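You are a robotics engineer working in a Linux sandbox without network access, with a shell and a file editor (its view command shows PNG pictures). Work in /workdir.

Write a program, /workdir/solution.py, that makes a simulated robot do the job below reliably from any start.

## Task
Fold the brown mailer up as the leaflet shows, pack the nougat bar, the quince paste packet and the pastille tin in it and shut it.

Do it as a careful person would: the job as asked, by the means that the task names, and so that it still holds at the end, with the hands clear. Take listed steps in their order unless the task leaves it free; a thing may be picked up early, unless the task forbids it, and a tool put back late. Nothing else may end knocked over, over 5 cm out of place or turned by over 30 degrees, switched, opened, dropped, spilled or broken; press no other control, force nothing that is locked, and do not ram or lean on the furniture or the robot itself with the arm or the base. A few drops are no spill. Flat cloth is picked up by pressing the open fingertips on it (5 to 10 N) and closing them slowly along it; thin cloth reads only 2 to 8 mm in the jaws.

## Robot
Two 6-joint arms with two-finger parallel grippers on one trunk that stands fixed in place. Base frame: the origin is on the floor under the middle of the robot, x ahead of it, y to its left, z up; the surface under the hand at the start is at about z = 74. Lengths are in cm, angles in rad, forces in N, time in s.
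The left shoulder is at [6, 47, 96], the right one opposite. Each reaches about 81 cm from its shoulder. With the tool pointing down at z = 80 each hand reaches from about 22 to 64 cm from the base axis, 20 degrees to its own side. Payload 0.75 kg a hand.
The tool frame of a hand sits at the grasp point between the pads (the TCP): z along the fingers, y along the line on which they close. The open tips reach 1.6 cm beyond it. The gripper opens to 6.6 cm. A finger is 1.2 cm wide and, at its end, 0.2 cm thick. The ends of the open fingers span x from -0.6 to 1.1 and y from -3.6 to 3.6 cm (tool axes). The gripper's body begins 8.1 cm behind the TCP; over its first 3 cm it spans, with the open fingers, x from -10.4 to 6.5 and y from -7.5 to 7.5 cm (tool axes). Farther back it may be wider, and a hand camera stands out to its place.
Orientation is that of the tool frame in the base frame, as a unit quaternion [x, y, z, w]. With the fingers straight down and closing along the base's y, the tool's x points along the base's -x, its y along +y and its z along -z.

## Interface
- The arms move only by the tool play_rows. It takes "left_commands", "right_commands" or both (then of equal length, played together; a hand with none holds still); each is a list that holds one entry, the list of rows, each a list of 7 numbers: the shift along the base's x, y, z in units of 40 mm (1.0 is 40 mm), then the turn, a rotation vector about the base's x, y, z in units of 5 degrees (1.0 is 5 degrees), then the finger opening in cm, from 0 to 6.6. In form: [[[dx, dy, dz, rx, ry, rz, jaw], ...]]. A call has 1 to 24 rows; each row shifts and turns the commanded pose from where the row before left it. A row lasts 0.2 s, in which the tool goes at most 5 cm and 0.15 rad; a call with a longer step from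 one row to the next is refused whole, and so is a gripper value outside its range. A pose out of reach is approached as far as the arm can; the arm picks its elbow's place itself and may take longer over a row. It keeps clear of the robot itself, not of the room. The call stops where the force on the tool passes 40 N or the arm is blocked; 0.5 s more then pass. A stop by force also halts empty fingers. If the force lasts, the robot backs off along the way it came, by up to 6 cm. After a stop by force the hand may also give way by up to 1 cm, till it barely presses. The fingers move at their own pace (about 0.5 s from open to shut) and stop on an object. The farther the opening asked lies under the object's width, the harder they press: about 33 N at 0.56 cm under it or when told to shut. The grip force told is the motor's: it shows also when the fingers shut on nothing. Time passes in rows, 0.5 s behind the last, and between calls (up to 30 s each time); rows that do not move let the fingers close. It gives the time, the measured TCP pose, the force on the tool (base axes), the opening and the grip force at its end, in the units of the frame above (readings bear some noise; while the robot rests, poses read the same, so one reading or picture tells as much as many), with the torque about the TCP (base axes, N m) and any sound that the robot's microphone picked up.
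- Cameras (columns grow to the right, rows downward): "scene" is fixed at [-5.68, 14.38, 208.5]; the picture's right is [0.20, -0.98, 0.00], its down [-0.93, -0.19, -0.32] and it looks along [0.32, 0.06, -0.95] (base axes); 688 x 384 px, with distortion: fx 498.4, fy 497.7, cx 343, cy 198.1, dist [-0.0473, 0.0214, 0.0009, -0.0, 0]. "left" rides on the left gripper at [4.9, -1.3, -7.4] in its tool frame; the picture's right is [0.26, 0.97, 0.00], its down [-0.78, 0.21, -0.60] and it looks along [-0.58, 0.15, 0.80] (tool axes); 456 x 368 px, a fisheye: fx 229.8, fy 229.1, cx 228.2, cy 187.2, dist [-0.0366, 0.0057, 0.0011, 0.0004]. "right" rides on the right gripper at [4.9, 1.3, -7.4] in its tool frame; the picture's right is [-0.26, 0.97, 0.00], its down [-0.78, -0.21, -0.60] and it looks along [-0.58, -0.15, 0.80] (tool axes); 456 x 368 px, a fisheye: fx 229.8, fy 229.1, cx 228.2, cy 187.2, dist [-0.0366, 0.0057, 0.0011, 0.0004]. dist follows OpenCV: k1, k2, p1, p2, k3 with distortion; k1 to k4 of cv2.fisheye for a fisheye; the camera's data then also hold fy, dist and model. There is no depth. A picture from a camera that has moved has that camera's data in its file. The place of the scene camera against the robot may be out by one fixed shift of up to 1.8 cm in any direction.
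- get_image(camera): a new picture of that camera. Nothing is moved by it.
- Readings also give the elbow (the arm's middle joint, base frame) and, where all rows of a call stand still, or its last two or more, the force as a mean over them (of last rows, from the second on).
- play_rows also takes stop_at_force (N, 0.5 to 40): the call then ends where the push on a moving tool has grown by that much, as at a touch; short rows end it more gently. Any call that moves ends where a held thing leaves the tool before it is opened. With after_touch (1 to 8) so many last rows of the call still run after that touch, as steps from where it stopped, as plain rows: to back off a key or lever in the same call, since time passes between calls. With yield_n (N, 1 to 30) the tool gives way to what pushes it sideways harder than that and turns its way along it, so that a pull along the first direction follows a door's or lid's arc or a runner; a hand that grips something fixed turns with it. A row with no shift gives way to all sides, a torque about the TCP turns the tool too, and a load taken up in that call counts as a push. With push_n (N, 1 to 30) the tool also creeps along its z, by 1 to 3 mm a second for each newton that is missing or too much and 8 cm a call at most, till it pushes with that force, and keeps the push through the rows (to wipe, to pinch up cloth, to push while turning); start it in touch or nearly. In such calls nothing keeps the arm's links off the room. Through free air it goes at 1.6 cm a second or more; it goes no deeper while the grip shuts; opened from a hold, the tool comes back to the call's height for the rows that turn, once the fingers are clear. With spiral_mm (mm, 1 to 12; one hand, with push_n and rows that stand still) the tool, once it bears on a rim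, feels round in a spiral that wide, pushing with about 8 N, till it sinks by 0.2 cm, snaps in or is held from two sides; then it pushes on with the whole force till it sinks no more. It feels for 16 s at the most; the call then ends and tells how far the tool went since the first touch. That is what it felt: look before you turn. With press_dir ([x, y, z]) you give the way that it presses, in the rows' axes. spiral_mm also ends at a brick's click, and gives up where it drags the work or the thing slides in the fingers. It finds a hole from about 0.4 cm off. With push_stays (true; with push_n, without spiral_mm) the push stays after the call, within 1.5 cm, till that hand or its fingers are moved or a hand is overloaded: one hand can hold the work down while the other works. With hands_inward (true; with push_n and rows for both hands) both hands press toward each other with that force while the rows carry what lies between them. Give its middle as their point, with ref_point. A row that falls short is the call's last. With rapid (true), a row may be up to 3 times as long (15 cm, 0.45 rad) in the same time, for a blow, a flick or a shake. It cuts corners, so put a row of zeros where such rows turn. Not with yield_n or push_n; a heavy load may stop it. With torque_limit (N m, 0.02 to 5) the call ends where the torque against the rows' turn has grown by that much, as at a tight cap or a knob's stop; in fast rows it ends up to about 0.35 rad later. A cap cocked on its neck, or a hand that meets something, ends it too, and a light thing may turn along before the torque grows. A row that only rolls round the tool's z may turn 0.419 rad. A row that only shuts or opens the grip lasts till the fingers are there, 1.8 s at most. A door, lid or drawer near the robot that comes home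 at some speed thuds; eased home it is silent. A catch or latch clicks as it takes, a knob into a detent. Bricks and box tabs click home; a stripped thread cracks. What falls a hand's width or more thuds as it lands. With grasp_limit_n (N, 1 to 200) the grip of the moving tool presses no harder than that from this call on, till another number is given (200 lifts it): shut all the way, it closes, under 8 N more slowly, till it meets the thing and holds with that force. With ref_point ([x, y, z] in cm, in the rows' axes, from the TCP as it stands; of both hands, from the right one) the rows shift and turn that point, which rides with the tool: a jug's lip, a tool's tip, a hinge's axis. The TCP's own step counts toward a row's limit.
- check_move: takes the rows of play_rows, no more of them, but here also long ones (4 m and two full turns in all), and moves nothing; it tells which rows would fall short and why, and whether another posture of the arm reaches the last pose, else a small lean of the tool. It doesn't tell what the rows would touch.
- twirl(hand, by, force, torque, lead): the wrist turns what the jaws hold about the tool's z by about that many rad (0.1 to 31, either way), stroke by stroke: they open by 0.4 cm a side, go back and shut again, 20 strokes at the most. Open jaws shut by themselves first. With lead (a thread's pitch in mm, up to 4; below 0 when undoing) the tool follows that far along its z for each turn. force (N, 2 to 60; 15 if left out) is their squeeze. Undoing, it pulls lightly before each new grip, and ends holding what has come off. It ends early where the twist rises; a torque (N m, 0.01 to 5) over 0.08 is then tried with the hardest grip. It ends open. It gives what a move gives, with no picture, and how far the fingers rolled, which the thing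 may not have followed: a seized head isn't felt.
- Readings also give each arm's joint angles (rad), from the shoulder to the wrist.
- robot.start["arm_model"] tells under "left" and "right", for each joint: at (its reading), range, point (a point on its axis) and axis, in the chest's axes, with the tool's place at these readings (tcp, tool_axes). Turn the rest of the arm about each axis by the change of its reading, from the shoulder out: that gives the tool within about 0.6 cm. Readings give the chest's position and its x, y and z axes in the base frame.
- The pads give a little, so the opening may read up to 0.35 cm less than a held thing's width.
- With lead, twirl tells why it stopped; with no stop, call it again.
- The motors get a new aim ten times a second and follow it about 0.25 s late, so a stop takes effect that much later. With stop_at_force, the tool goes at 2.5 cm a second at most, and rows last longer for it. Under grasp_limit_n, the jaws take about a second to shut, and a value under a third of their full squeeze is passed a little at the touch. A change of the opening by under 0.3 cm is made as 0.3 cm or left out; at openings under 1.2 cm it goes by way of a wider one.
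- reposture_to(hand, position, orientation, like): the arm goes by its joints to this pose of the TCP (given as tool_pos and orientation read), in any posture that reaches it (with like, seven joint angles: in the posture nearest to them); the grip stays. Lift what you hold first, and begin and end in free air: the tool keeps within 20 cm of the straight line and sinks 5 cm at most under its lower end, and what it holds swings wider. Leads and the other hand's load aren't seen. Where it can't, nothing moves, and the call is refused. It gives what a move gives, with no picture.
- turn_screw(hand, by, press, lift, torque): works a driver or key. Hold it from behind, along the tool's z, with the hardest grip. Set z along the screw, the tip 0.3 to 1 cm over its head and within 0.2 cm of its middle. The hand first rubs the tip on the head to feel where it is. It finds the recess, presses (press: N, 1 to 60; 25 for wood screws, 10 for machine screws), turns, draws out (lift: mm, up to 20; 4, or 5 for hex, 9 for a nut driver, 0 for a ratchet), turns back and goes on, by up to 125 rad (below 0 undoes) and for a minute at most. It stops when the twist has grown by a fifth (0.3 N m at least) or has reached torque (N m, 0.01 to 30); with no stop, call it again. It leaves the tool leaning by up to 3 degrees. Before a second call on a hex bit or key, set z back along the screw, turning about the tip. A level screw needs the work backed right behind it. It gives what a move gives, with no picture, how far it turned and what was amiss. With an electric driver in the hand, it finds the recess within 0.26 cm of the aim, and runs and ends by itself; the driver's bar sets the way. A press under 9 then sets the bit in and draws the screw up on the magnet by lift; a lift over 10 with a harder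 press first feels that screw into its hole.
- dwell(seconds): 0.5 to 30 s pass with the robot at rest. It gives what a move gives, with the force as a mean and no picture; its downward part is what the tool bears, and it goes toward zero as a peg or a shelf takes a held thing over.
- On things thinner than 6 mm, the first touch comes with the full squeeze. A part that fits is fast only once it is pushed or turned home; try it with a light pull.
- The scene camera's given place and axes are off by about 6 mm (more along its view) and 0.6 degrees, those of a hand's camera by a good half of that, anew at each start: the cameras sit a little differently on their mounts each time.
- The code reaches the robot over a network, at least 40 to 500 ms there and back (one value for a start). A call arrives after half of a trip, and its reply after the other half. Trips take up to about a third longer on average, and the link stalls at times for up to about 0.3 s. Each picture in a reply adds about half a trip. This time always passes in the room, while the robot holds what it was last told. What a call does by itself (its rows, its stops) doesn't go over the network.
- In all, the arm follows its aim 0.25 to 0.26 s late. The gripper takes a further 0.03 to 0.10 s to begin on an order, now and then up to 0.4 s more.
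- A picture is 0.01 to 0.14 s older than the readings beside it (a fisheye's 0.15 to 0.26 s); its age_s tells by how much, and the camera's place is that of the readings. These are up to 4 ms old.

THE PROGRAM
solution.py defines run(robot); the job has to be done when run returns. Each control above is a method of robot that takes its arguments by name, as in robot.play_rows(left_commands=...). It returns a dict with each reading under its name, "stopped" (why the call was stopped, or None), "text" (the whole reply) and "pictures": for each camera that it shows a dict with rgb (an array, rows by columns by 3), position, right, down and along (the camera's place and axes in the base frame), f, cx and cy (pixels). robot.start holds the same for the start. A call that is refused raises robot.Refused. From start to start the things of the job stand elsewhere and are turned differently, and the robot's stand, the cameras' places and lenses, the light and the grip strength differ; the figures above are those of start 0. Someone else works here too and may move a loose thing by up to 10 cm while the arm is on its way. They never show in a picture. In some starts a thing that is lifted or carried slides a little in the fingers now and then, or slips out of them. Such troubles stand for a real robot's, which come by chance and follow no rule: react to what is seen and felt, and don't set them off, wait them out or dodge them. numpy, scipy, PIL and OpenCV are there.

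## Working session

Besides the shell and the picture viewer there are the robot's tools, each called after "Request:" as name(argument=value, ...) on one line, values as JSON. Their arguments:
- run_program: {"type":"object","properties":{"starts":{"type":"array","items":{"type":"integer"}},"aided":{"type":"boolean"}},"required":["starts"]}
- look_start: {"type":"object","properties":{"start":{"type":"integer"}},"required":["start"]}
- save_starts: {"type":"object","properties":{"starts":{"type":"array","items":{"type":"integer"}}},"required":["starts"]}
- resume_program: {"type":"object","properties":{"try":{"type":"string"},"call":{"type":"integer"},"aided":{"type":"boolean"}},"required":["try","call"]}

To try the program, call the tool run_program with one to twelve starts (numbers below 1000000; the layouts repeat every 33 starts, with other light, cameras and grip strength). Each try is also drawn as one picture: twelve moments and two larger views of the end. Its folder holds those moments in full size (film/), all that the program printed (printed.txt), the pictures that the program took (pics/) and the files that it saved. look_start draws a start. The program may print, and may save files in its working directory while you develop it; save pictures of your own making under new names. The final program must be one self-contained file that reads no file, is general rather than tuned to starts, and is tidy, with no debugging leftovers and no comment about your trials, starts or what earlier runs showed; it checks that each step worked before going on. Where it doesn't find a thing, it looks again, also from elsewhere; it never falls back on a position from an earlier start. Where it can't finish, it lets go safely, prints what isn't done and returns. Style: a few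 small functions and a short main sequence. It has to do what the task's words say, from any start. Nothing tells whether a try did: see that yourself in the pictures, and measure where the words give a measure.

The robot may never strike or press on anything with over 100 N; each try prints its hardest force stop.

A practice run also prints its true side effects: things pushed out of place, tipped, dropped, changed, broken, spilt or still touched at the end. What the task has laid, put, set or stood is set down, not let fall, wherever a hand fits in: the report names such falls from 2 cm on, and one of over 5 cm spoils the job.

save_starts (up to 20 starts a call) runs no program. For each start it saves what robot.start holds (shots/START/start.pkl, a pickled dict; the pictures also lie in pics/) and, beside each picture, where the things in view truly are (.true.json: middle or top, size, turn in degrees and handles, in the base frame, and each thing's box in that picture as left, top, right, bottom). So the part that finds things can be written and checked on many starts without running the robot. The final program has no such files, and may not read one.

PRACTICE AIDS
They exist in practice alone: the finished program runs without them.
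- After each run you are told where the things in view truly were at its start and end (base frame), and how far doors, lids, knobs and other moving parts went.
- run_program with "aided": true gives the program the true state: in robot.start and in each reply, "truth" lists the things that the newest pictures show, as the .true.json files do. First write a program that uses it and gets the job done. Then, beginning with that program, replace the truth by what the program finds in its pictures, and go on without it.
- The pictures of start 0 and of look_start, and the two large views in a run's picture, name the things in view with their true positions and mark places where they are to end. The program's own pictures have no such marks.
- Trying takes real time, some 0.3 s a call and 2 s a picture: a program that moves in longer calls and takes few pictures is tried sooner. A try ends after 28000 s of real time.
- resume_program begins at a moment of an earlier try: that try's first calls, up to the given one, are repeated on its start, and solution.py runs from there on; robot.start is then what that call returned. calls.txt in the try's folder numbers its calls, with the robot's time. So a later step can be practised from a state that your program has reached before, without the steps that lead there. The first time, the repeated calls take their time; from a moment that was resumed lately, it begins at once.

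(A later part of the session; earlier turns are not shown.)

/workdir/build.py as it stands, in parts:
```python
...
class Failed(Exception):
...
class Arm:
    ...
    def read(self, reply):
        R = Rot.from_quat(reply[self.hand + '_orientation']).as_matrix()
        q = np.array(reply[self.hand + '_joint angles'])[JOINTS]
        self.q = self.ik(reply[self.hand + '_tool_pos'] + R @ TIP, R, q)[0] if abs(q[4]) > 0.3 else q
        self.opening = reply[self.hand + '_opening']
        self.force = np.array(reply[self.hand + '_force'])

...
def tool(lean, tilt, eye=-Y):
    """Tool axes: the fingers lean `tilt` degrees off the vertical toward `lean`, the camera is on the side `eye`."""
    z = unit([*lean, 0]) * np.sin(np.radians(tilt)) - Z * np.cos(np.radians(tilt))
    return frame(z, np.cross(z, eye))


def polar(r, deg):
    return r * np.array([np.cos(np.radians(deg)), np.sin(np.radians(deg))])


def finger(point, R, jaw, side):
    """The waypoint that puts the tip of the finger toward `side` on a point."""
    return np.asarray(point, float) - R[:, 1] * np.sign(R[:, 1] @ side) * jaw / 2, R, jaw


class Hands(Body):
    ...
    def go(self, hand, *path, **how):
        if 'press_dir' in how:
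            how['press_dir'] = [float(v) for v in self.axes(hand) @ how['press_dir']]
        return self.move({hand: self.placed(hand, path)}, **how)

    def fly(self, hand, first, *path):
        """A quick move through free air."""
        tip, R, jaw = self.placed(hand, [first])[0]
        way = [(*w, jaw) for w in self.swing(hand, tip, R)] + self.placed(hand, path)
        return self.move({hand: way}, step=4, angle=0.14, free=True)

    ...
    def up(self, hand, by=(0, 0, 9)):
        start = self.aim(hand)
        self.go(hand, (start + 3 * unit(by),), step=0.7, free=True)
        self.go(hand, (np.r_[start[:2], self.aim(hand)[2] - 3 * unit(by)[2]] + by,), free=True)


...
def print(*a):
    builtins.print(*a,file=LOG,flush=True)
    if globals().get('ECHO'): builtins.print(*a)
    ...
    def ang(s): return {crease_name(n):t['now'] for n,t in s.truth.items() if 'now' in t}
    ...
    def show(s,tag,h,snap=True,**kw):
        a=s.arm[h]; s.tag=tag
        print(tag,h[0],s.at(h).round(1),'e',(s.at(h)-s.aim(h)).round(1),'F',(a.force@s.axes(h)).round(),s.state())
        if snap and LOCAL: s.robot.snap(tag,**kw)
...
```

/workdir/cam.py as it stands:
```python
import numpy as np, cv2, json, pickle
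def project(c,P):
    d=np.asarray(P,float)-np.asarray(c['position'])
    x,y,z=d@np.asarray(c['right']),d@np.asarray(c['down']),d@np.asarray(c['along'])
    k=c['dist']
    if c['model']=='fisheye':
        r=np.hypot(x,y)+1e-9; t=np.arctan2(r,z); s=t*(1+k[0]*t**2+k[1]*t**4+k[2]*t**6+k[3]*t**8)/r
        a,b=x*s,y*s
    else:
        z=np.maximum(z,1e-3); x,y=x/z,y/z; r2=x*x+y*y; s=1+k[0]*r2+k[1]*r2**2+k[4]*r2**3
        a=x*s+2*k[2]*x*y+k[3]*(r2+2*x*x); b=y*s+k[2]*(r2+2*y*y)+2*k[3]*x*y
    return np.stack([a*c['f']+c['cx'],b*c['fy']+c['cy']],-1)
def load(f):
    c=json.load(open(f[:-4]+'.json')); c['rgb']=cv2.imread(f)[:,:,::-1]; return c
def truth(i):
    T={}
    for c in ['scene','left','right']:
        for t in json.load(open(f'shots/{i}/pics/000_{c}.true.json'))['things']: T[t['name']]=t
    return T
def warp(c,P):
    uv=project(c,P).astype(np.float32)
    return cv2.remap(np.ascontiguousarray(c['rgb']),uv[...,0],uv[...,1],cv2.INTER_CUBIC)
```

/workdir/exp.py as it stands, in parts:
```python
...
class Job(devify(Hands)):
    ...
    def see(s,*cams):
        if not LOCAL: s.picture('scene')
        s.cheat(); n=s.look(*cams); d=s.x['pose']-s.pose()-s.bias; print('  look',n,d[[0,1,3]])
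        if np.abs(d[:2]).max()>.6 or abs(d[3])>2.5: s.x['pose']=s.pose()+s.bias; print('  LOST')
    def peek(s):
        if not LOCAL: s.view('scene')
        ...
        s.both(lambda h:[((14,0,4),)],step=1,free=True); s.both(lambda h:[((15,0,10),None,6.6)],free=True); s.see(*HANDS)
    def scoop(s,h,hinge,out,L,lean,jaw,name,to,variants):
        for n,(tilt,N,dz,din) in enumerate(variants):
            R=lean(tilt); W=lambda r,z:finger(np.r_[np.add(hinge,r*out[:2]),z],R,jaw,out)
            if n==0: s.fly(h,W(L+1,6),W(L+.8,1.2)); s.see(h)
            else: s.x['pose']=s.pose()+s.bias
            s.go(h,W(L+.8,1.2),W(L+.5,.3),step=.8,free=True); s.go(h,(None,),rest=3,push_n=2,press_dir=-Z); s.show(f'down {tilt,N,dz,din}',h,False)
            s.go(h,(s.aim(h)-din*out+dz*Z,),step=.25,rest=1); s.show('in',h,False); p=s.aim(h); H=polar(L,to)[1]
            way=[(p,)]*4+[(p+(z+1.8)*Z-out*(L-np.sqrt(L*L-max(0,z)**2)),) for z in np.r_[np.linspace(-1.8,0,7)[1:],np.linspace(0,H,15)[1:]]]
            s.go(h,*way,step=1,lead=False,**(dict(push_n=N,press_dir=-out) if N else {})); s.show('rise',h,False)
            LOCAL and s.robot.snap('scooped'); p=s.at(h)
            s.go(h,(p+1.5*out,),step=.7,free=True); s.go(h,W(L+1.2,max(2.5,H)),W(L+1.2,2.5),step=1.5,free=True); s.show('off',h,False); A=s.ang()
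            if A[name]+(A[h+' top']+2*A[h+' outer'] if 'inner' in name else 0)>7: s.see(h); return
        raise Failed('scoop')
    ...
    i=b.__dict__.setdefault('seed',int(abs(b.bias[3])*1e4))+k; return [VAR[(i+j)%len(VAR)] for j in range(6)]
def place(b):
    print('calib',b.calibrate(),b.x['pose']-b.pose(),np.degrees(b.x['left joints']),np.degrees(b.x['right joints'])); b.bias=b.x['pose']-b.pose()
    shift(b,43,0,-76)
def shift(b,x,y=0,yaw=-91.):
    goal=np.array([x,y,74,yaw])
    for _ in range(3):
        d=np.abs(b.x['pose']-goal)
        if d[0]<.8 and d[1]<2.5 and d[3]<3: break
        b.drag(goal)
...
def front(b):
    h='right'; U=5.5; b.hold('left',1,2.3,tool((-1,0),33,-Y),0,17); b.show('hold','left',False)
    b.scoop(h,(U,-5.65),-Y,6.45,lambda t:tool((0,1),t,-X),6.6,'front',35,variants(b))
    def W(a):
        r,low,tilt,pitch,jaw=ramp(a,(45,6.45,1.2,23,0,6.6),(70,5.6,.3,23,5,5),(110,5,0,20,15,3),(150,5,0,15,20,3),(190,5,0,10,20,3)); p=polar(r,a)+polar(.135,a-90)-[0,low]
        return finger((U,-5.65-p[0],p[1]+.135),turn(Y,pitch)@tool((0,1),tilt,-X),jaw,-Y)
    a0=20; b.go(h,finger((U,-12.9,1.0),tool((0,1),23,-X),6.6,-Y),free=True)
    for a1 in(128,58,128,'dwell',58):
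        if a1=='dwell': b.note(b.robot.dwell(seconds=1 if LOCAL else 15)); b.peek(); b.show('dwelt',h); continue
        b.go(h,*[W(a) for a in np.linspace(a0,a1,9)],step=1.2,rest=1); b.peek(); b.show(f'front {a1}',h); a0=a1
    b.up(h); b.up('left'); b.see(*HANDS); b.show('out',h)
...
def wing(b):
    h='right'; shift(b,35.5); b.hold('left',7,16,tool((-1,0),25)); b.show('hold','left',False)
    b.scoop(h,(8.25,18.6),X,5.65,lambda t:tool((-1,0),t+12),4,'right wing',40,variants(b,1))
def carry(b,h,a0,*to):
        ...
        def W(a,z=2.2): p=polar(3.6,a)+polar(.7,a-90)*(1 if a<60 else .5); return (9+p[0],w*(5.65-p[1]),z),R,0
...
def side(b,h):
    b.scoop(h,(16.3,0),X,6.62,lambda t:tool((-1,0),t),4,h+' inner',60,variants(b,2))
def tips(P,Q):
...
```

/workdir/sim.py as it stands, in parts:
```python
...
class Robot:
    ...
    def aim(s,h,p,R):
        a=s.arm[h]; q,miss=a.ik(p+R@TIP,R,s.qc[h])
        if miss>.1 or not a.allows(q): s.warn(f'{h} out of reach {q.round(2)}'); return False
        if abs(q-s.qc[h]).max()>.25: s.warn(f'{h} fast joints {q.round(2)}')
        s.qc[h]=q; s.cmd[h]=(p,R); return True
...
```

```bash
cd /workdir && cat lg.sh l.sh loc.py && ls runs && for s in 6 39; do ./lg.sh runs/020_start$s 150 | head -50; done
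```

```text
#!/bin/bash
d=${1:-$(ls -d runs/* | tail -1)}; echo $d; cut -c1-${2:-170} $d/log.txt | grep -v "^press\|^dragged\|  look"
#!/bin/bash
python loc.py "$@" | cut -c1-150 | grep -v "^rise\|^ease\|^in \|^down\|^press\|^drag\|look"
"""python loc.py START [x,y,yaw|-] [par=val ...] [at=STEP to=STEP]: build and run on my stand-in"""
import sim,sys,time,os,traceback,pickle
PARTS=open('parts').read().split(); src='\n\n'.join(open(p).read() for p in PARTS); open('build.py','w').write(src)
def val(v):
    try: return eval(v,{},{})
    except Exception: return v
a=sys.argv[1:]; pose=eval(a[1]) if len(a)>1 and a[1]!='-' else None; par={k:val(v) for k,v in(x.split('=') for x in a[2:])}
r=sim.Robot(int(a[0]),par,pose); r.key=f"/workdir/tmp/ck_{par.get('ck',a[0])}_"; os.chdir('tmp'); G={'ECHO':par.get('echo',1),'PAR':par,'LAST':par.get('to')}; t=time.time()
if 'at' in par: G['RESUME']=par['at'],r.load(par['at'])
try: exec(compile(src,'/workdir/build.py','exec'),G); G['run'](r)
except Exception: traceback.print_exc()
print('real',round(time.time()-t),'calls',r.n,'hardest',round(r.hard))
if r.film: r.film=r.film[par.get('f0',0):][:30]; r.save(par.get('out','a')+'.png',6)
003_start0
004_start0
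005_start0
006_start0
007_start0
008_start0
008_start3
009_start24
010_start24
011_start15
011_start26
011_start6
012_start0
012_start6
013_start26
013_start6
014_start26
014_start6
015_start26
015_start6
016_start26
016_start6
017_start26
017_start6
018_start26
018_start6
019_start6
020_start26
020_start39
020_start59
020_start6
020_start72
020_start92
runs/020_start6
== place call 0 t 0
calib 1163 [ 0.18  0.05  0.   -0.12] [ 1.58  0.21  0.1  -4.01 -1.79  3.06] [-0.64  0.3  -0.71  0.79  1.69 -0.5 ]
== front call 30 t 38.8
hold l [0.3 2.5 0.3] e [-0.7  0.2  0. ] F [14. -7. 20.] box[-0.5  0.6 -0.6] 
down (23, 6.5, -0.3, 0.75) r [ 5.4 -9.4  1.5] e [-0.1  0.1  0. ] F [ 3. -7. 10.] box[-0.3 -0.  -0.3] 
in r [ 5.3 -9.4  1.5] e [-0.2 -0.6  0.3] F [ 16. -26.  22.] box[-0.3 -0.  -0.3] 
rise r [ 5.5 -2.6  6.1] e [-0.  -0.  -0.6] F [  9. -12.   1.] box[-0.4 -0.  -0.3] 
off r [  5.3 -10.7   4.6] e [-0.2 -0.4  0.8] F [-2.  1.  4.] box[-0.4 -0.  -0.3] 
down (23, 5, -0.1, 0.75) r [ 5.5 -9.6  1.5] e [ 0. -0.  0.] F [  9. -11.   8.] box[0. 0. 0.] 
in r [ 5.3 -9.2  1.5] e [-0.2 -0.4  0.1] F [ 12. -19.  13.] box[0. 0. 0.] 
rise r [ 5.4 -3.2  6.5] e [-0.1 -0.  -0.4] F [  9. -12.   2.] box[-0.1  0.1  0. ] 
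off r [  5.2 -10.7   4.5] e [-0.3 -0.4  0.7] F [-3.  3.  4.] box[-0.1  0.1  0. ] 
down (12, 5, -0.1, 0.75) r [ 5.6 -9.1  0.8] e [0.1 0.3 0. ] F [ 11. -13.   8.] box[0. 0. 0.] 
in r [ 5.5 -9.   0.8] e [-0.  -0.3  0.1] F [ 17. -24.  17.] box[0. 0. 0.] 
rise r [ 5.1 -3.9  5.9] e [-0.4  0.  -0.4] F [ 10. -13.   2.] box[-0.8 -0.3 -2. ] 
off r [  5.3 -10.4   4. ] e [-0.2 -0.3  0.8] F [-3.  3.  4.] box[-0.8 -0.3 -2. ] 
down (23, 3, -0.1, 0.6) r [ 5.6 -9.7  1.5] e [ 0.1 -0.1  0. ] F [ 3. -7. 12.] box[0. 0. 0.] 
in r [ 5.5 -9.6  1.5] e [ 0.  -0.7  0.1] F [ 10. -21.  16.] box[0. 0. 0.] 
rise r [ 5.9 -5.1  5.7] e [ 0.4  0.  -1.1] F [  6. -10.  -1.] box[0. 0. 0.] 
off r [  5.3 -10.7   4.4] e [-0.2 -0.4  0.6] F [-2.  4.  3.] box[0. 0. 0.] 
down (4, 5, -0.1, 0.75) r [ 6.  -9.   0.4] e [0.5 0.3 0. ] F [ 7. -8.  3.] box[0. 0. 0.] 
in r [ 5.7 -8.9  0.4] e [ 0.2 -0.4  0. ] F [ 12. -22.   7.] box[0. 0. 0.] 
rise r [ 5.4 -3.8  5.8] e [-0.1 -0.   0. ] F [  9. -16.   1.] box[-0.4  0.  -1. ] 
off r [  5.4 -10.2   3.5] e [-0.1 -0.2  0.7] F [-2.  5.  2.] box[-0.4  0.  -1. ] 
down (12, 3, -0.1, 0.6) r [ 5.7 -9.6  0.8] e [ 0.2 -0.2  0. ] F [  7. -12.  10.] box[0. 0. 0.] 
in r [ 5.7 -9.6  0.8] e [ 0.2 -0.8  0.1] F [ 11. -20.  17.] box[0. 0. 0.] 
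rise r [ 5.5 -4.7  5.4] e [ 0.   0.  -0.8] F [  9. -14.   1.] box[0. 0. 0.] 
off r [  5.4 -10.5   3.6] e [-0.1 -0.5  0.5] F [-3.  5.  2.] box[0. 0. 0.] 
FAILED scoop
time 133.6
runs/020_start39
== place call 0 t 0
calib 1062 [ 0.45  0.01  0.   -0.15] [ 1.47  0.14 -0.05 -3.46 -1.88  2.84] [-0.86  0.54 -1.07  0.65  1.89 -0.81]
== front call 30 t 41.2
hold l [0.6 2.5 0.5] e [-0.4  0.2  0. ] F [12. -5. 20.] box[-0.3 -0.  -0.4] 
down (23, 3, -0.1, 0.6) r [ 5.5 -9.4  1.5] e [-0.   0.1  0. ] F [ 9. -9.  8.] box[-0.1 -0.2 -0.5] 
in r [ 5.3 -9.   1.5] e [-0.2 -0.1  0.1] F [ 13. -16.  12.] box[-0.1 -0.2 -0.5] 
rise r [ 5.5 -4.7  5.2] e [-0.   0.  -1.6] F [ 6. -6. -4.] box[-0.2 -0.1 -0.5] 
off r [  5.5 -10.4   4.4] e [-0.  -0.1  0.6] F [-2.  3.  4.] box[-0.3 -0.1 -0.5] 
down (4, 5, -0.1, 0.75) r [ 6.  -9.   0.6] e [0.5 0.3 0. ] F [ 11. -11.   6.] box[0. 0. 0.] 
in r [ 5.4 -8.4  0.6] e [-0.1  0.1  0.1] F [  9. -12.   3.] box[0. 0. 0.] 
rise r [ 5.2 -0.2  5.7] e [-0.3  0.  -0.2] F [ 12. -18.   1.] box[0. 0. 0.] 
off r [  5.5 -10.1   3.7] e [ 0.  -0.1  1. ] F [-3.  5.  3.] box[0. 0. 0.] 
down (12, 3, -0.1, 0.6) r [ 5.4 -9.2  0.8] e [-0.1  0.1  0. ] F [ 2. -4. 10.] box[0. 0. 0.] 
in r [ 5.4 -9.2  0.8] e [-0.1 -0.4  0.1] F [ 12. -16.  16.] box[0. 0. 0.] 
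rise r [ 5.5 -4.4  5.3] e [ 0.   0.  -0.9] F [  9. -12.   1.] box[0. 0. 0.] 
off r [  5.5 -10.5   3.7] e [-0.  -0.4  0.6] F [-4.  5.  2.] box[0. 0. 0.] 
down (23, 0, -0.1, 1.2) r [ 5.4 -9.9  1.4] e [-0.1 -0.4  0. ] F [ 0. -5. 11.] box[0. 0. 0.] 
in r [ 5.3 -9.3  1.4] e [-0.2 -0.9  0.1] F [ 10. -23.  19.] box[0. 0. 0.] 
rise r [ 6.2 -7.2  4.2] e [ 0.7 -0.  -2.6] F [ 2. -2. -7.] box[-0.1  0.1 -1. ] 
off r [  5.2 -10.3   4.3] e [-0.3 -0.   0.5] F [-1.  3.  3.] box[-0.1  0.1 -1. ] 
down (23, 6.5, -0.3, 0.75) r [ 5.6 -9.8  1.4] e [ 0.1 -0.2  0. ] F [  7. -10.   9.] box[0. 0. 0.] 
in r [ 5.4 -9.3  1.4] e [-0.1 -0.5  0.3] F [  8. -15.  16.] box[0. 0. 0.] 
rise r [ 5.6 -2.7  6.3] e [ 0.1  0.  -0.4] F [  8. -11.   2.] box[-0.1  0.   0. ] 
off r [  4.7 -11.2   4.9] e [-0.8 -1.   1.1] F [-1.  1.  3.] box[-0.1  0.   0. ] 
down (23, 5, -0.1, 0.75) r [ 5.6 -9.6  1.4] e [ 0.1 -0.1  0. ] F [ 9. -9.  4.] box[0. 0. 0.] 
in r [ 5.6 -9.2  1.4] e [ 0.1 -0.4  0.1] F [  8. -15.  11.] box[0. 0. 0.] 
rise r [ 6.1 -6.3  4.4] e [ 0.6  0.  -2.5] F [  6. -13.  -5.] box[-1.3 -0.4 -5. ] F=32
off r [  4.9 -10.1   5.4] e [-0.6  0.1  1.6] F [-3.  4.  3.] box[-1.3 -0.4 -5. ] F=14
front 128 r [ 8.8 -1.2  3. ] e [ 3.1  0.1 -1.6] F [  3. -23.  12.] box[-0.4 -0.1 -1.9] Rfe=-10 F=140 Lfe=-10
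front 58 r [ 6.7 -5.4  4.3] e [ 1.2  0.9 -1.3] F [-7. 11. -6.] box[-0.4 -0.1 -1.9] F=74
front 128 r [ 8.9 -1.1  3.1] e [ 3.3  0.1 -1.5] F [  3. -22.  12.] box[-0.4 -0.1 -1.9] Rfe=-11 F=140 Lfe=-11
dwelt r [ 9.  -0.9  3. ] e [ 3.3  0.4 -1.6] F [ -2. -12.  10.] box[-0.5 -0.1 -2.9] Rfe=-16 F=142 Lfe=-16
front 58 r [ 6.6 -5.4  4.4] e [ 1.1  0.9 -1.2] F [-6. 10. -7.] box[-0.5 -0.1 -2.9] Rfe=-3 F=85 Lfe=-3
out r [ 6.  -3.5 15. ] e [-0.   2.1  0.4] F [ 1.  0. -6.] box[-0.1 -0.1 -0.5] Rfe=-3 F=85 Lfe=-3
== wing call 96 t 177.2
time 177.2
```

```bash
cd /workdir && cat sim.py
```

```text
"""My own MuJoCo stand-in for the robot and the mailer (guessed physics), to debug paths before a real try."""
import os; os.environ['OPENBLAS_NUM_THREADS']='1'; os.environ['OMP_NUM_THREADS']='1'
import pickle,sys,copy,time,numpy as np,mujoco,cv2
from scipy.spatial.transform import Rotation as Rot
from cam import truth
G={}; exec(open('/workdir/motion.py').read(),G); exec(open('/workdir/vision.py').read(),G)
Arm,PANELS,CREASES,TIP,JOINTS,turn,frame=(G[k] for k in 'Arm PANELS CREASES TIP JOINTS turn frame'.split())
KP=np.array([350,265,227,60,60,30.]); FR=KP*G['SLACK']; HANDS=('left','right')
GOODS={'nougat bar':(.06,'.75 .62 .12'),'quince paste packet':(.05,'.9 .4 .16'),'pastille tin':(.05,'.36 .24 .6')}
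PAR=dict(my=0.8,fric=.1,rho=0.045,top=178,mu=0.45,muf=1.0,neg=-120,roll=100)
f=lambda a,s=1:' '.join(f'{v*s:.6g}' for v in np.ravel(a))
quat=lambda R:f(np.roll(Rot.from_matrix(R).as_quat(),1))
def xml(start,T,par):
    A='';B='';ACT='';EQ=''
    for sg in(-1,1):
        A+=f'<mesh name="fin{sg}" vertex="{f([(x,sg*y,z) for z,xs,ys in((1.6,(-.15,.95),(0,.15)),(-3.4,(-1.8,1.9),(.4,2.5)),(-5,(-2.3,2.9),(.5,2.9)),(-8.1,(-3.2,2.5),(.8,3.6))) for x in xs for y in ys],.01)}"/>'
    for h in HANDS:
        a=Arm(start,h); s=''; tcp=a.tip0-a.R0@TIP; prev=np.zeros(3); col='contype="2" conaffinity="1" rgba=".2 .2 .21 1" mass="0" margin="0"'
        for j in range(6):
            s+=f'<body pos="{f(a.points[j]-prev,.01)}" gravcomp="1"><inertial pos="0 0 0" mass=".4" diaginertia=".002 .002 .002"/><joint name="{h}{j}" axis="{f(a.axes[j])}" ref="{a.q0[j]}" armature="{KP[j]*6e-4}" damping="{KP[j]*.1}" frictionloss="{FR[j]}" solreffriction=".004 1" solimpfriction=".999 .9999 .001"/>'; prev=a.points[j]
            if j in(1,3,4): s+=f'<geom name="{h} link{j}" type="capsule" size=".03" fromto="{f(a.points[j-(j==3)]-prev,.01)} {f(a.points[j+1]-prev,.01)}" {col}/>'
            ACT+=f'<position name="{h}{j}" joint="{h}{j}" kp="{KP[j]}"/>'
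        s+=f'<body name="{h}" pos="{f(tcp-prev,.01)}" quat="{quat(a.R0)}" gravcomp="1"><geom name="{h} rail" type="box" size=".02 .074 .014" pos="-.008 0 -.095" {col}/><geom name="{h} motor" type="box" size=".028 .03 .03" pos="0 0 -.125" {col}/><geom name="{h} d405" type="box" size=".04 .022 .016" pos="-.064 0 -.098" {col}/><geom name="{h} eye" type="box" size=".017 .02 .014" pos=".048 {.013*(1 if h=="right" else -1)} -.095" {col} group="3"/>'
        for sg in(-1,1):
            s+=f'<body gravcomp="1"><inertial pos="0 0 0" mass=".05" diaginertia="1e-4 1e-4 1e-4"/><joint name="{h}f{sg}" type="slide" axis="0 {sg} 0" armature=".5" damping="150" range="-.001 .034"/><geom name="{h} finger{sg}" type="mesh" mesh="fin{sg}" {col} friction="{par["muf"]}" condim="4"/></body>'
        EQ+=f'<joint joint1="{h}f1" joint2="{h}f-1" solref=".003 1" solimp=".99 .999 .001"/>'; ACT+=f'<position name="{h}f" joint="{h}f1" kp="23000" forcerange="-66 66"/>'
        B+=s+'</body>'*7
    def panel(n,origin):
        nonlocal A
        p,o=PANELS[n]; here=np.array([*o[0],.135]) if p else np.zeros(3); area=cv2.contourArea(o.astype(np.float32)); L=np.linalg.norm(o[1]-o[0]); MY=par['my']*L/100; K=MY/.21
        attr=f'name="{n}" mass="{area*par["rho"]/1000}" rgba=".68 .56 .39 1" friction="{par["mu"]}" contype="1" conaffinity="1"'
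        if len(o)==4 and 'inner' not in n or n=='tuck': g=f'<geom type="box" pos="{f(np.r_[(o.max(0)+o.min(0))/2,.135]-here,.01)}" size="{f(np.r_[(o.max(0)-o.min(0))/2,.135],.01)}" {attr} {"group=%r"%"3" if n=="tuck" else ""}/>'
        else: g=f'<geom type="mesh" mesh="{n}" {attr}/>'
        A+=f'<mesh name="{n}" vertex="{f([np.r_[q,w]-here for q in o for w in(0,.27)],.01)}"/>'
        if n=='tuck': g+='<geom type="mesh" mesh="tuck" contype="0" conaffinity="0" mass="0" rgba=".68 .56 .39 1"/>'
        kids=''.join(panel(c,here) for c in PANELS if PANELS[c][0]==n)
        if not p: return g+kids
        hi=par['roll'] if n.endswith((' top',' inner')) else par['top']
        return f'<body name="{n}" pos="{f(here-origin,.01)}"><joint name="{n}" axis="{f([*(o[1]-o[0]),0])}" stiffness="{K}" damping="{MY*.06}" armature="1e-5" frictionloss="{MY*par["fric"]}" solreffriction=".004 1" solimpfriction=".9999 .9999 .001" range="{f(np.radians([par["neg"],hi]))}" solreflimit=".004 1" solimplimit=".99 .999 .001"/>{g}{kids}</body>'
    m=T['brown mailer']; B+=f'<body name="base" pos="{f([*m["centre"][:2],74],.01)}" quat="{quat(turn([0,0,1],m["yaw"]))}"><freejoint name="base"/>{panel("base",None)}</body>'
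    for s,sg in(('left',-1),('right',1)): EQ+=f'<connect name="{s} tab" site1="{s} a" site2="{s} b" active="false" solref=".02 1"/>'; B=B.replace(f'<joint name="{s} inner"',f'<site name="{s} a" pos="{sg*.0642} {-sg*.054} 0"/><joint name="{s} inner"').replace('<freejoint name="base"/>',f'<freejoint name="base"/><site name="{s} b" pos="{sg*.0867} 0 .00225"/>')
    for n,(ms,c) in GOODS.items():
        t=T[n]; B+=f'<body name="{n}" pos="{f(t["centre"],.01)}" quat="{quat(turn([0,0,1],t["yaw"]))}"><freejoint name="{n}"/><geom name="{n}" type="box" size="{f(t["size"],.005)}" mass="{ms}" rgba="{c} 1" friction=".5" contype="1" conaffinity="1"/></body>'
    return f'''<mujoco><compiler angle="radian"/><option timestep=".001" integrator="implicitfast" cone="elliptic" impratio="10"/><default><geom solref=".003 1" solimp=".98 .999 .001" friction=".3"/></default><asset>{A}</asset><worldbody>
    <geom name="table" type="plane" size="2 2 .1" pos="0 0 .74" rgba=".58 .58 .6 1" contype="1" conaffinity="1"/><geom name="platform" type="box" size=".2 .6 .03" pos="-.04 0 .803" rgba=".18 .18 .19 1" contype="0" conaffinity="0"/>{B}</worldbody><equality>{EQ}</equality><actuator>{ACT}</actuator></mujoco>'''
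RAYS={}
def rays(c):
    key=(c['model'],c['f'],c['cx'])
    if key not in RAYS:
        H,W=c['rgb'].shape[:2]; u,v=np.meshgrid(np.arange(W),np.arange(H)); K=np.array([[c['f'],0,c['cx']],[0,c['fy'],c['cy']],[0,0,1]])
        if c['model']=='fisheye':
            a,b=(u-c['cx'])/c['f'],(v-c['cy'])/c['fy']; r=np.hypot(a,b)+1e-9; t=r.copy(); k=c['dist']
            for _ in range(8): t=r/np.polyval([k[3],k[2],k[1],k[0],1],t*t)
            RAYS[key]=np.dstack([a/r*np.sin(t),b/r*np.sin(t),np.cos(t)]),r<1.0
        else:
            p=cv2.undistortPoints(np.dstack([u,v]).reshape(-1,1,2).astype(float),K,np.array(c['dist'])).reshape(H,W,2); RAYS[key]=np.dstack([p,0*u+1]),u>=0
    return RAYS[key]
class Robot:
    class Refused(Exception): pass
    def __init__(s,i,par={},pose=None,seed=0,pics=True):
        st=pickle.load(open(f'/workdir/shots/{i%33}/start.pkl','rb')); T=truth(i%33); s.par={**PAR,**par}; s.rng=r=np.random.default_rng(i+seed)
        for n in GOODS: T.setdefault(n,dict(truth(0)[n],centre=[60,-20,74.8]))
        if pose:
            T['brown mailer'].update(centre=[pose[0],pose[1],74.1],yaw=pose[2])
            for n,c in zip(GOODS,((30,52),(28,-45),(42,50))): T[n].update(centre=[*c,74.8])
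        s.m=m=mujoco.MjModel.from_xml_string(xml(st,T,s.par)); s.d=d=mujoco.MjData(m); s.arm={h:Arm(st,h) for h in HANDS}; s.st=st; s.pics=pics
        s.qi={h:[m.joint(f'{h}{j}').qposadr[0] for j in range(6)] for h in HANDS}; s.ci=np.array([m.joint(n).qposadr[0] for n in CREASES]); s.ji=np.array([m.joint(n).id for n in CREASES]); s.K0=m.jnt_stiffness[s.ji].copy(); s.top=np.array([np.zeros(len(CREASES)),np.full(len(CREASES),.21)])
        s.zero={h:r.normal(size=6)*np.radians([.4,.2,.3,.6,1.5,.8]) for h in HANDS}; s.mount={h:r.normal(size=3)*[.3,.22,.4] for h in HANDS}; s.scene=r.normal(size=6)*[.7,.7,.7,.006,.006,.006]
        s.cmd={};s.qc={};s.jaw={};s.cam={};s.stay={h:None for h in HANDS}; s.film=[]; s.warned=set(); s.n=0; s.hard=0
        for h,a in s.arm.items():
            s.qc[h]=a.q.copy(); p,R,_=a.fk(a.q); s.cmd[h]=(p-R@TIP,R); s.jaw[h]=6.6; d.qpos[s.qi[h]]=a.q+s.zero[h]
            for sg in(-1,1): d.joint(f'{h}f{sg}').qpos=.033
            c=st['pictures'][h]; s.cam[h]=(c['position']-s.cmd[h][0])@R,R.T@np.array([c[k] for k in('right','down','along')]).T
        s.run(.3); s.start={**st,**s.rep(),'pictures':{c:s.picture(c) for c in('left','right','scene')}}
    def store(s,name,mark):
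        d=s.d; pickle.dump((mark,{k:getattr(d,k).copy() for k in('qpos','qvel','ctrl','eq_active','qacc_warmstart')},d.time,s.top,s.cmd,s.qc,s.jaw),open(s.key+name+'.pkl','wb'))
    def load(s,name):
        mark,D,s.d.time,s.top,s.cmd,s.qc,s.jaw=pickle.load(open(s.key+name+'.pkl','rb'))
        for k,v in D.items(): getattr(s.d,k)[:]=v
        s.crease(); mujoco.mj_forward(s.m,s.d); return mark
    def crease(s):
        q=s.d.qpos[s.ci]; ref,lim=s.top; y=abs(q-ref)>lim; lim[y]=np.maximum(lim,abs(q)/2)[y]; ref[y]=np.clip(ref,q-lim,q+lim)[y]
        s.m.qpos_spring[s.ci]=ref; s.m.jnt_stiffness[s.ji]=s.K0*.21/lim*(1+.1*(lim-.21))
    def q(s,h): return s.d.qpos[s.qi[h]]-s.zero[h]
    def force(s,h,real=False):
        p,R,J=s.arm[h].fk(s.q(h)); J=J.copy(); J[:3]=(J[:3]+np.cross(J[3:].T,-R@TIP).T)/100
        tau=s.d.qfrc_constraint[s.qi[h]]
        tau=np.sign(tau)*np.maximum(abs(tau)-FR*1.05,0)+(0 if real else .7*np.clip(tau,-FR,FR))
        return np.linalg.solve(J@J.T+np.diag([0,0,0,1,1,1])*1e-3+1e-6*np.eye(6),J@tau)[:3]
    def run(s,t):
        m,d=s.m,s.d
        for _ in range(round(t/.02)):
            for h in HANDS:
                i=m.actuator(f'{h}0').id; goal=s.qc[h]+s.zero[h]; d.ctrl[i:i+6]=goal if d.time==0 else d.ctrl[i:i+6]+(goal-d.ctrl[i:i+6])*.17
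                j=(s.jaw[h]-.56*(s.jaw[h]<.05))/200; d.ctrl[i+6]=j if d.time==0 else d.ctrl[i+6]+np.clip(j-d.ctrl[i+6],-.0014,.0014)
                if s.jaw[h]<.05 and d.joint(f'{h}f1').qpos[0]<.0002: d.ctrl[i+6]=0
            mujoco.mj_step(m,d,10); s.crease(); mujoco.mj_step(m,d,10); s.crease()
            for side in HANDS:
                e=m.equality(side+' tab').id
                if not d.eq_active[e] and np.linalg.norm(d.site(side+' a').xpos-d.site(side+' b').xpos)<.003: d.eq_active[e]=1; s.sound+=' a click'
        for c in d.contact:
            a,b=sorted([m.geom(c.geom1).name,m.geom(c.geom2).name],key=lambda n:not n.endswith(('rail','motor','d405','eye','link1','link3','link4')))
            if a.endswith(('rail','motor','d405','eye','link1','link3','link4')) and c.dist<0: s.warn(f'{a} touches {b}')
    sound=''
    def warn(s,w):
        if (w,s.n//3) not in s.warned: s.warned.add((w,s.n//3)); print(f'   !! call {s.n}: {w}')
    def clear(s):
        m=s.m; P=lambda h:[m.geom(f'{h} {n}').id for n in('rail','motor','d405','eye','finger1','finger-1','link3','link4')]
        for A,B,w in((P('left'),P('right'),'hands'),(P('left')+P('right'),[m.geom('platform').id],'platform')):
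            x,a,b=min((mujoco.mj_geomDistance(m,s.d,a,b,.04,None),a,b) for a in A for b in B)
            if x<.03: s.warn(f'near {m.geom(a).name} / {m.geom(b).name} {int(x*100)}')
    def aim(s,h,p,R):
        a=s.arm[h]; q,miss=a.ik(p+R@TIP,R,s.qc[h])
        if miss>.1 or not a.allows(q): s.warn(f'{h} out of reach {q.round(2)}'); return False
        if abs(q-s.qc[h]).max()>.25: s.warn(f'{h} fast joints {q.round(2)}')
        s.qc[h]=q; s.cmd[h]=(p,R); return True
    def play_rows(s,left_commands=None,right_commands=None,push_n=None,press_dir=None,push_stays=False,**kw):
        rows={h:r[0] for h,r in zip(HANDS,(left_commands,right_commands)) if r}; s.n+=1; s.sound=''; stopped=None; text=''
        for h in rows: s.stay[h]=None
        for k in range(len(next(iter(rows.values())))):
            for half in range(2):
                for h,r in rows.items():
                    row=np.array(r[k]); p,R=s.cmd[h]; p=p+row[:3]*2; s.jaw[h]=row[6]; assert np.linalg.norm(row[:3])<=1.2501 and np.linalg.norm(row[3:6])*5<=8.6
                    if push_n:
                        w=np.array(press_dir if press_dir is not None else R[:,2],float); w/=np.linalg.norm(w); p=p+w*np.clip((push_n+s.force(h,True)@w)*.02,-.25,.25)
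                    if not s.aim(h,p,Rot.from_rotvec(np.radians(row[3:6])*2.5).as_matrix()@R): text='out of reach'
                s.run(.1)
            s.clear(); F=max(np.linalg.norm(s.force(h)) for h in rows); s.hard=max(s.hard,F)
            if F>40: stopped=f'force in row {k}'; s.warn(stopped)
            if stopped or text:
                for h in (HANDS if stopped else rows): s.qc[h]=s.q(h); p,R,_=s.arm[h].fk(s.qc[h]); s.cmd[h]=(p-R@TIP,R)
                break
        s.run(.8); return s.rep(stopped,text+s.sound)
    def dwell(s,seconds): s.run(seconds); return s.rep()
    def truth(s):
        d=s.d; out=[]
        for n,name in [('base','brown mailer')]+[(n,n) for n in GOODS]:
            b=d.body(n); R=b.xmat.reshape(3,3); out.append(dict(name=name,centre=[round(float(v),1) for v in b.xpos*100+R[:,2]*.135*(n=='base')],yaw=np.degrees(np.arctan2(R[1,0],R[0,0])),tilt=np.degrees(np.arccos(min(1,R[2,2])))))
        for n in CREASES:
            name={'front':'front wall','back':'back wall','tuck':'tuck flap'}.get(n,n).replace('outer','outer wall').replace(' top',' wall top').replace('inner','inner wall').replace('wing','lid wing')
            out.append(dict(name='brown mailer '+name,now=float(np.degrees(d.joint(n).qpos[0]))))
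        return out
    def rep(s,stopped=None,text=''):
        r=dict(time_s=round(s.d.time,1),text=text,stopped=stopped,truth=s.truth(),pictures={})
        for h,a in s.arm.items():
            p,R,_=a.fk(s.q(h)); q=np.zeros(7); q[JOINTS]=s.q(h); o=s.d.joint(f'{h}f1').qpos[0]*200
            r.update({h+'_tool_pos':p-R@TIP,h+'_orientation':Rot.from_matrix(R).as_quat(),h+'_joint angles':q.round(3),h+'_opening':round(max(0,o),2),h+'_force':s.force(h),h+'_grasp_force':min(33,max(0,(o-s.jaw[h])*59))})
        return r
    def render(s,eye,D,groups=(1,1,1,0,0,0)):
        H,W=D.shape[:2]; n=H*W; g=np.zeros(n,np.int32); dist=np.zeros(n); nm=np.zeros(3*n)
        mujoco.mj_multiRay(s.m,s.d,np.array(eye)/100,np.ascontiguousarray(D).ravel(),np.array(groups,np.uint8),True,-1,g,dist,nm,n,5.)
        nm=nm.reshape(n,3); L=np.array([.35,-.45,.82]); shade=.62+.2*nm[:,2]+.28*np.maximum(nm@L,0)
        return (np.where(g[:,None]<0,.7,s.m.geom_rgba[g,:3]*shade[:,None])*255).reshape(H,W,3)
    def picture(s,name):
        c=dict(s.st['pictures'][name]); D,ok=rays(c)
        if name=='scene': eye=np.array(c['position'])+s.scene[:3]; A=Rot.from_rotvec(s.scene[3:]).as_matrix()@np.array([c[k] for k in('right','down','along')]).T
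        else:
            p,R,_=s.arm[name].fk(s.q(name)); c['position']=p-R@TIP+R@s.cam[name][0]; c['right'],c['down'],c['along']=(R@s.cam[name][1]).T
            b=s.d.body(name); R=b.xmat.reshape(3,3); eye=b.xpos*100+R@(s.cam[name][0]+s.mount[name]+[0,0,.0]); A=R@s.cam[name][1]
        c['rgb']=(s.render(eye,D@A.T)*ok[...,None]+s.rng.normal(size=D.shape)*2).clip(0,255).astype(np.uint8); return c
    def get_image(s,camera): s.n+=1; s.run(.2); return {**s.rep(),'pictures':{camera:s.picture(camera)}}
    def snap(s,tag,eye=(38,-34,30),at=(5,0,6),zoom=1.0):
        b=s.d.body('base'); R=b.xmat.reshape(3,3); B=turn([0,0,1],np.degrees(np.arctan2(R[1,0],R[0,0]))); z=B@(np.array(at)-eye); z=z/np.linalg.norm(z); x=np.cross(z,[0,0,1]); x/=np.linalg.norm(x)
        u,v=np.meshgrid(np.linspace(-.4,.4,300)/zoom,np.linspace(-.32,.32,240)/zoom); im=s.render(b.xpos*100+B@eye,z+u[...,None]*x+v[...,None]*np.cross(z,x),(1,1,1,1,0,0))
        im=im.clip(0,255).astype(np.uint8); im[cv2.Canny(im,12,30)>0]//=2; im=np.ascontiguousarray(im[:,:,::-1]); cv2.putText(im,tag[:34],(3,12),0,.42,(0,0,160),1); s.film.append(im)
    def save(s,path,cols=5):
        F=s.film+[s.film[0]*0]*(-len(s.film)%cols); cv2.imwrite(path,np.vstack([np.hstack(F[k:k+cols]) for k in range(0,len(F),cols)]))
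if __name__=='__main__':
    t=time.time(); r=Robot(0,pose=(35,0,-90)); print(time.time()-t); t=time.time(); r.run(5); print(time.time()-t); r.snap('a'); print(time.time()-t)
    cv2.imwrite('tmp/a.png',np.hstack([r.start['pictures']['right']['rgb'][:,:,::-1],r.start['pictures']['scene']['rgb'][:368,:,::-1],cv2.resize(r.film[0],(460,368))])); print(r.truth()[:6])
```

```bash
cd /workdir
python - <<'E'
s=open('sim.py').read()
s=s.replace("push_stays=False,**kw):\n","push_stays=False,grasp_limit_n=None,**kw):\n")
s=s.replace("        for h in rows: s.stay[h]=None\n","        for h in rows:\n            s.stay[h]=None\n            if grasp_limit_n: s.m.actuator(f'{h}f').forcerange[0]=-2*min(33,grasp_limit_n)\n")
open('sim.py','w').write(s)
s=open('exp.py').read()
a=s.index("    def scoop("); b=s.index("def place(b)")
s=s[:a]+'''    def scoop(s,h,hinge,out,L,lean,name,to,variants):
        arm=s.arm[h]
        for n,(tilt,N,P) in enumerate(variants):
            R=lean(tilt); W=lambda r,z,jaw=6.6:finger(np.r_[np.add(hinge,r*out[:2]),z],R,jaw,out)
            if n==0: s.fly(h,W(L+1,6),W(L+1,1.5)); s.see(h)
            s.go(h,W(L+1,1.2),W(L+1,.3),step=.8,free=True); s.go(h,(None,),rest=3,push_n=P,press_dir=-Z); s.show(f'down {tilt,N,P}',h,False)
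            s.go(h,(None,None,0),rest=5,grasp_limit_n=N); s.show('in',h,False); p=s.aim(h); print('   jaw',arm.opening)
            if arm.opening>1:
                H=polar(L,to)[1]; up=lambda z:(p+z*Z-out*(L-np.sqrt(L*L-max(0,z-.7)**2)),)
                s.go(h,*[up(z) for z in np.linspace(0,1.8,7)[1:]]); s.peek(); s.show('rise',h,False); print('   jaw',arm.opening)
                if arm.opening>.3: s.go(h,*[up(z) for z in np.linspace(1.8,H+.7,7)[1:]]); s.peek(); s.show('rise',h); print('   jaw',arm.opening)
            p=s.aim(h); s.go(h,(p+.5*out+.5*Z,None,6.6),W(L+1.3,max(3,p[2])),W(L+1.3,1.8),step=1.2,free=True,grasp_limit_n=200); s.see(h); s.show('off',h,False); A=s.ang()
            if A[name]+(A[h+' top']+2*A[h+' outer'] if 'inner' in name else 0)>9: return
        raise Failed('scoop')
VAR=[(8,4,2),(8,8,2),(14,6,3),(3,6,2),(8,12,3),(14,3,2)]
def variants(b,k=0):
    i=b.__dict__.setdefault('seed',int(abs(b.bias[3])*1e4))+k; return [VAR[(i+j)%len(VAR)] for j in range(4)]
'''+s[b:]
s=s.replace("shift(b,43,0,-76)","shift(b,39,0,-88)")
s=s.replace("lambda t:tool((0,1),t,-X),6.6,'front',35","lambda t:tool((0,1),t,-X),'front',38")
s=s.replace("lambda t:tool((-1,0),t+12),4,'right wing',40","lambda t:tool((-1,0),t+12),'right wing',42")
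s=s.replace("lambda t:tool((-1,0),t),4,h+' inner',60","lambda t:tool((-1,0),t),h+' inner',60")
s=s.replace("(45,6.45,1.2,23,0,6.6),(70,5.6,.3,23,5,5)","(20,6.45,1.2,8,0,6.6),(45,6.45,1.2,14,0,6.6),(70,5.6,.3,20,5,5)").replace("finger((U,-12.9,1.0),tool((0,1),23,-X),6.6,-Y)","finger((U,-13,1.0),tool((0,1),8,-X),6.6,-Y)")
open('exp.py','w').write(s)
E
sed -i 's/ | grep -v.*/ | grep -v "^press\\|^drag\\|look"/' l.sh; time ./l.sh 6 - to=wing
```

```text
== place call 0 t 0
calib 1121 [0.04 0.26 0.   0.36] [ 0.09  0.13 -0.3   0.01  1.33  1.01] [ 0.43  0.93 -0.76  0.23  0.56 -0.86]
== front call 28 t 38.7
hold l [0.2 2.7 0.4] e [-0.8  0.4  0. ] F [ 18. -14.  22.] box[-0.3  0.7 -0.1] 
   !! call 36: near right rail / platform 0
down (14, 6, 3) r [ 5.6 -9.9  0.7] e [ 0.1 -0.   0. ] F [ 1. -3.  9.] box[-0.  -0.  -0.2] 
in r [  6.1 -10.5   0.1] e [ 0.6 -0.6 -0.6] F [ 3. -6.  7.] box[-1.  -0.1 -2.9] 
   jaw 0.67
off r [  5.  -11.4   2.5] e [0. 0. 0.] F [10. -8.  7.] box[-0.  -0.  -0.2] 
down (3, 6, 2) r [ 5.5 -9.8  0.2] e [-0. -0.  0.] F [10. -9.  7.] box[-0.  -0.  -0.2] 
in r [  5.5 -10.3   0.1] e [ 0.  -0.5 -0.1] F [ 6. -9.  8.] box[-0.1 -0.  -0.3] 
   jaw 3.46
rise r [  6.  -10.6   1.5] e [ 0.5 -0.9 -0.4] F [-7. -1. -6.] box[-0.8 -0.1 -3.4] F=13
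   jaw 0.33
rise r [ 5.5 -8.5  4.8] e [-0.  -0.1  0. ] F [-2. -1. -7.] box[-0.8 -0.1 -3.5] F=19
   jaw 0
off r [  4.9 -11.2   2. ] e [0. 0. 0.] F [2. 1. 7.] box[ 0.  -0.  -0.2] F=19
front 128 r [ 5.6 -1.3  4.8] e [-0.  -0.   0.2] F [  8. -14.   8.] box[-0.1 -0.  -0.3] F=126
front 58 r [ 5.5 -6.2  5.3] e [0. 0. 0.] F [12. -8.  5.] box[-0.1 -0.  -0.3] F=68
front 128 r [ 5.6 -1.3  4.7] e [-0.  -0.1  0.1] F [  8. -14.   7.] box[-0.1 -0.  -0.3] F=126
dwelt r [ 5.6 -1.3  4.7] e [-0.  -0.1  0.1] F [  8. -13.   7.] box[-0.1 -0.  -0.3] F=126
front 58 r [ 5.5 -6.2  5.3] e [0. 0. 0.] F [12. -8.  5.] box[-0.1 -0.  -0.3] F=68
out r [ 6.4 -5.4 14.3] e [ 0. -0.  0.] F [-1.  3. -6.] box[ 0.  -0.  -0.3] F=67
== wing call 62 t 92.1
hold l [ 6.8 16.1  0.4] e [-0.2  0.1  0. ] F [ 17. -26.  18.] box[0.  0.1 0.2] F=66
down (3, 6, 2) r [11.7 18.6  0.8] e [ 0. -0.  0.] F [-1. -2.  6.] box[ 0.1 -0.1 -0.4] F=66
in r [11.7 18.6  0.8] e [ 0. -0. -0.] F [-1. -2.  6.] box[ 0.1 -0.1 -0.4] F=66
   jaw 0
off r [12.  18.6  2.6] e [0. 0. 0.] F [ 2. -1.  6.] box[ 0.1 -0.1 -0.4] F=66
down (8, 12, 3) r [11.8 18.6  1. ] e [ 0. -0.  0.] F [ 0. -2.  6.] box[ 0.1 -0.1 -0.4] F=66
in r [11.8 18.6  0.9] e [ 0.  -0.  -0.1] F [-0. -2.  6.] box[ 0.1 -0.1 -0.4] F=66
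   jaw 0
off r [12.1 18.6  2.8] e [0. 0. 0.] F [ 2. -1.  6.] box[ 0.1 -0.1 -0.4] F=66
down (14, 3, 2) r [11.9 18.6  1.4] e [ 0. -0.  0.] F [-1. -1.  6.] box[ 0.1 -0.1 -0.4] F=66
in r [11.9 18.6  1.4] e [ 0. -0. -0.] F [-1. -1.  6.] box[ 0.1 -0.1 -0.4] F=66
   jaw 0
off r [12.2 18.6  3.3] e [0. 0. 0.] F [ 10. -17.   5.] box[ 0.1 -0.1 -0.4] F=66
down (8, 4, 2) r [11.8 18.6  1.1] e [-0.  0.  0.] F [ 12. -18.   6.] box[ 0.1 -0.1 -0.4] F=66
in r [11.8 18.6  1.1] e [-0.  0. -0.] F [ 12. -18.   6.] box[ 0.1 -0.1 -0.4] F=66
   jaw 0.0
off r [12.1 18.6  2.9] e [0. 0. 0.] F [ 2. -0.  6.] box[ 0.1 -0.1 -0.4] F=66
FAILED scoop
time 158.7
real 49 calls 109 hardest 36
real	0m51.341s
user	0m50.841s
sys	0m0.251s
```

```bash
cd /workdir && python - <<'E'
s=open('exp.py').read()
s=s.replace("s.go(h,(None,None,0),rest=5,grasp_limit_n=N); s.show('in',h,False); p=s.aim(h); print","p=s.aim(h); s.go(h,(p-(P+np.tan(np.radians(tilt)))*Z,),rest=1); s.go(h,(None,None,0),rest=5,grasp_limit_n=N); s.show('in',h,False); print")
s=s.replace("rest=3,push_n=P,press_dir=-Z); s.show(f'down","rest=3,push_n=2,press_dir=-Z); s.show(f'down")
s=s.replace("R=lean(tilt); W=lambda r,z,jaw=6.6","R=lean(tilt); tilt=np.degrees(np.arccos(-R[2,2])); W=lambda r,z,jaw=6.6")
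s=s.replace("VAR=[(8,4,2),(8,8,2),(14,6,3),(3,6,2),(8,12,3),(14,3,2)]","VAR=[(8,2,.2),(8,4,.2),(13,3,.2),(8,3,.5),(8,6,.2),(13,2,.4)]")
s=s.replace("tool((-1,0),t+12),'right wing'","tool((-1,0),t+4),'right wing'")
s=s.replace("up=lambda z:(p+z*Z-out*(L-np.sqrt(L*L-max(0,z-.7)**2)),)","up=lambda z:(p+z*Z-out*(L-np.sqrt(L*L-max(0,z-.3)**2)),)").replace("np.linspace(0,1.8,7)[1:]]); s.peek()","np.linspace(-.3,1.5,7)]); s.peek()").replace("np.linspace(1.8,H+.7,7)","np.linspace(1.5,H+.3,7)")
open('exp.py','w').write(s)
E
time ./l.sh 6 - at=front to=wing
```

```text
== front call 28 t 38.7
hold l [0.2 2.7 0.4] e [-0.8  0.4  0. ] F [ 18. -14.  22.] box[-0.3  0.7 -0.1] 
down (np.float64(12.999999999999996), 3, 0.2) r [ 5.5 -9.9  0.7] e [ 0. -0.  0.] F [ 0. -2.  7.] box[-0.   0.  -0.2] 
   !! call 10: near right rail / platform 0
in r [  5.6 -10.1   0.6] e [ 0.1 -0.2  0.3] F [ 4. -5. 14.] box[-0.   0.  -0.2] 
   jaw 6.21
rise r [ 5.5 -9.8  2.2] e [ 0. -0.  0.] F [-1. -1. -7.] box[-0.   0.  -0.2] 
   jaw 0
off r [  5.2 -10.1   2.8] e [0. 0. 0.] F [ 7. -2.  7.] box[ 0.  -0.  -0.2] 
down (np.float64(7.999999999999981), 3, 0.5) r [ 5.4 -9.8  0.5] e [-0.1  0.1  0. ] F [11. -8.  7.] box[ 0.  -0.  -0.2] 
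in r [ 5.5 -9.9  0.3] e [-0.  -0.1  0.5] F [ 14. -10.  17.] box[ 0.  -0.  -0.2] 
   jaw 6.37
rise r [ 5.3 -9.6  2. ] e [-0.2  0.1  0. ] F [-1. -1. -7.] box[ 0.  -0.  -0.2] 
   jaw 0
off r [ 5.1 -9.9  2.5] e [0. 0. 0.] F [ 7. -2.  7.] box[ 0.   0.  -0.2] 
down (np.float64(7.999999999999981), 6, 0.2) r [ 5.6 -9.9  0.5] e [ 0.1 -0.   0. ] F [11. -8.  6.] box[ 0.   0.  -0.2] 
in r [  5.5 -10.6   0.1] e [ 0.  -0.7 -0.1] F [  5. -11.  10.] box[-0.2  0.  -0.5] 
   jaw 2.71
rise r [  5.8 -10.5   1.7] e [ 0.3 -0.8 -0.3] F [-8. -4. -7.] box[-0.9 -0.1 -2.7] F=15
   jaw 0.46
rise r [ 5.7 -8.7  4.8] e [ 0.2 -0.3  0.1] F [-3. -0. -6.] box[-1.  -0.1 -2.9] F=24
   jaw 0.0
off r [  5.  -11.4   2.3] e [0. 0. 0.] F [2. 1. 7.] box[-0.   0.  -0.2] F=24
front 128 r [ 5.6 -1.2  4.8] e [0.  0.  0.2] F [  8. -12.   9.] box[-0.1  0.  -0.4] F=126
front 58 r [ 5.6 -6.1  5.3] e [0.1 0.1 0.1] F [13. -7.  5.] box[-0.1  0.  -0.4] F=69
front 128 r [ 5.7 -1.2  4.8] e [0.  0.1 0.2] F [  8. -12.   9.] box[-0.1  0.  -0.4] F=126
dwelt r [ 5.6 -1.2  4.8] e [0.  0.1 0.2] F [  8. -12.   9.] box[-0.1  0.  -0.4] F=126
front 58 r [ 5.6 -6.1  5.3] e [0.1 0.1 0.1] F [13. -7.  5.] box[-0.1  0.  -0.4] F=69
out r [ 6.3 -5.6 14.4] e [ 0.1 -0.1  0.1] F [-1.  3. -7.] box[ 0.1 -0.  -0.3] F=68
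== wing call 73 t 106.3
   !! call 56: force in row 6
STOP force in row 6
hold l [ 6.9 16.1  0.4] e [0. 0. 0.] F [-0.  0. -0.] box[0.  0.1 0.2] F=66
down (np.float64(11.999999999999988), 3, 0.5) r [11.7 18.6  0.7] e [ 0. -0.  0.] F [ 15. -27.   5.] box[-0.  -0.1 -0.4] F=66
in r [12.2 18.8  0.3] e [0.5 0.2 0.3] F [ 16. -24.   6.] box[-0.  -0.1 -0.4] F=66
   jaw 4.34
rise r [12.4 18.7  2. ] e [ 0.8  0.1 -0.2] F [ 6.  1. -5.] box[ 0.1 -0.2 -0.2] F=66 Rw=19
   jaw 2.46
rise r [10.7 18.7  5. ] e [0.5 0.1 0.3] F [ 23. -29.   3.] box[ 0.1 -0.2 -0.3] F=66 Rw=63
   jaw 0.14
off r [12.1 18.7  2.5] e [0. 0. 0.] F [-0. -2.  5.] box[ 0.  -0.  -0.4] F=66 Rw=34
== back call 97 t 145.3
time 145.3
real 28 calls 68 hardest 40
real	0m28.921s
user	0m28.727s
sys	0m0.131s
```

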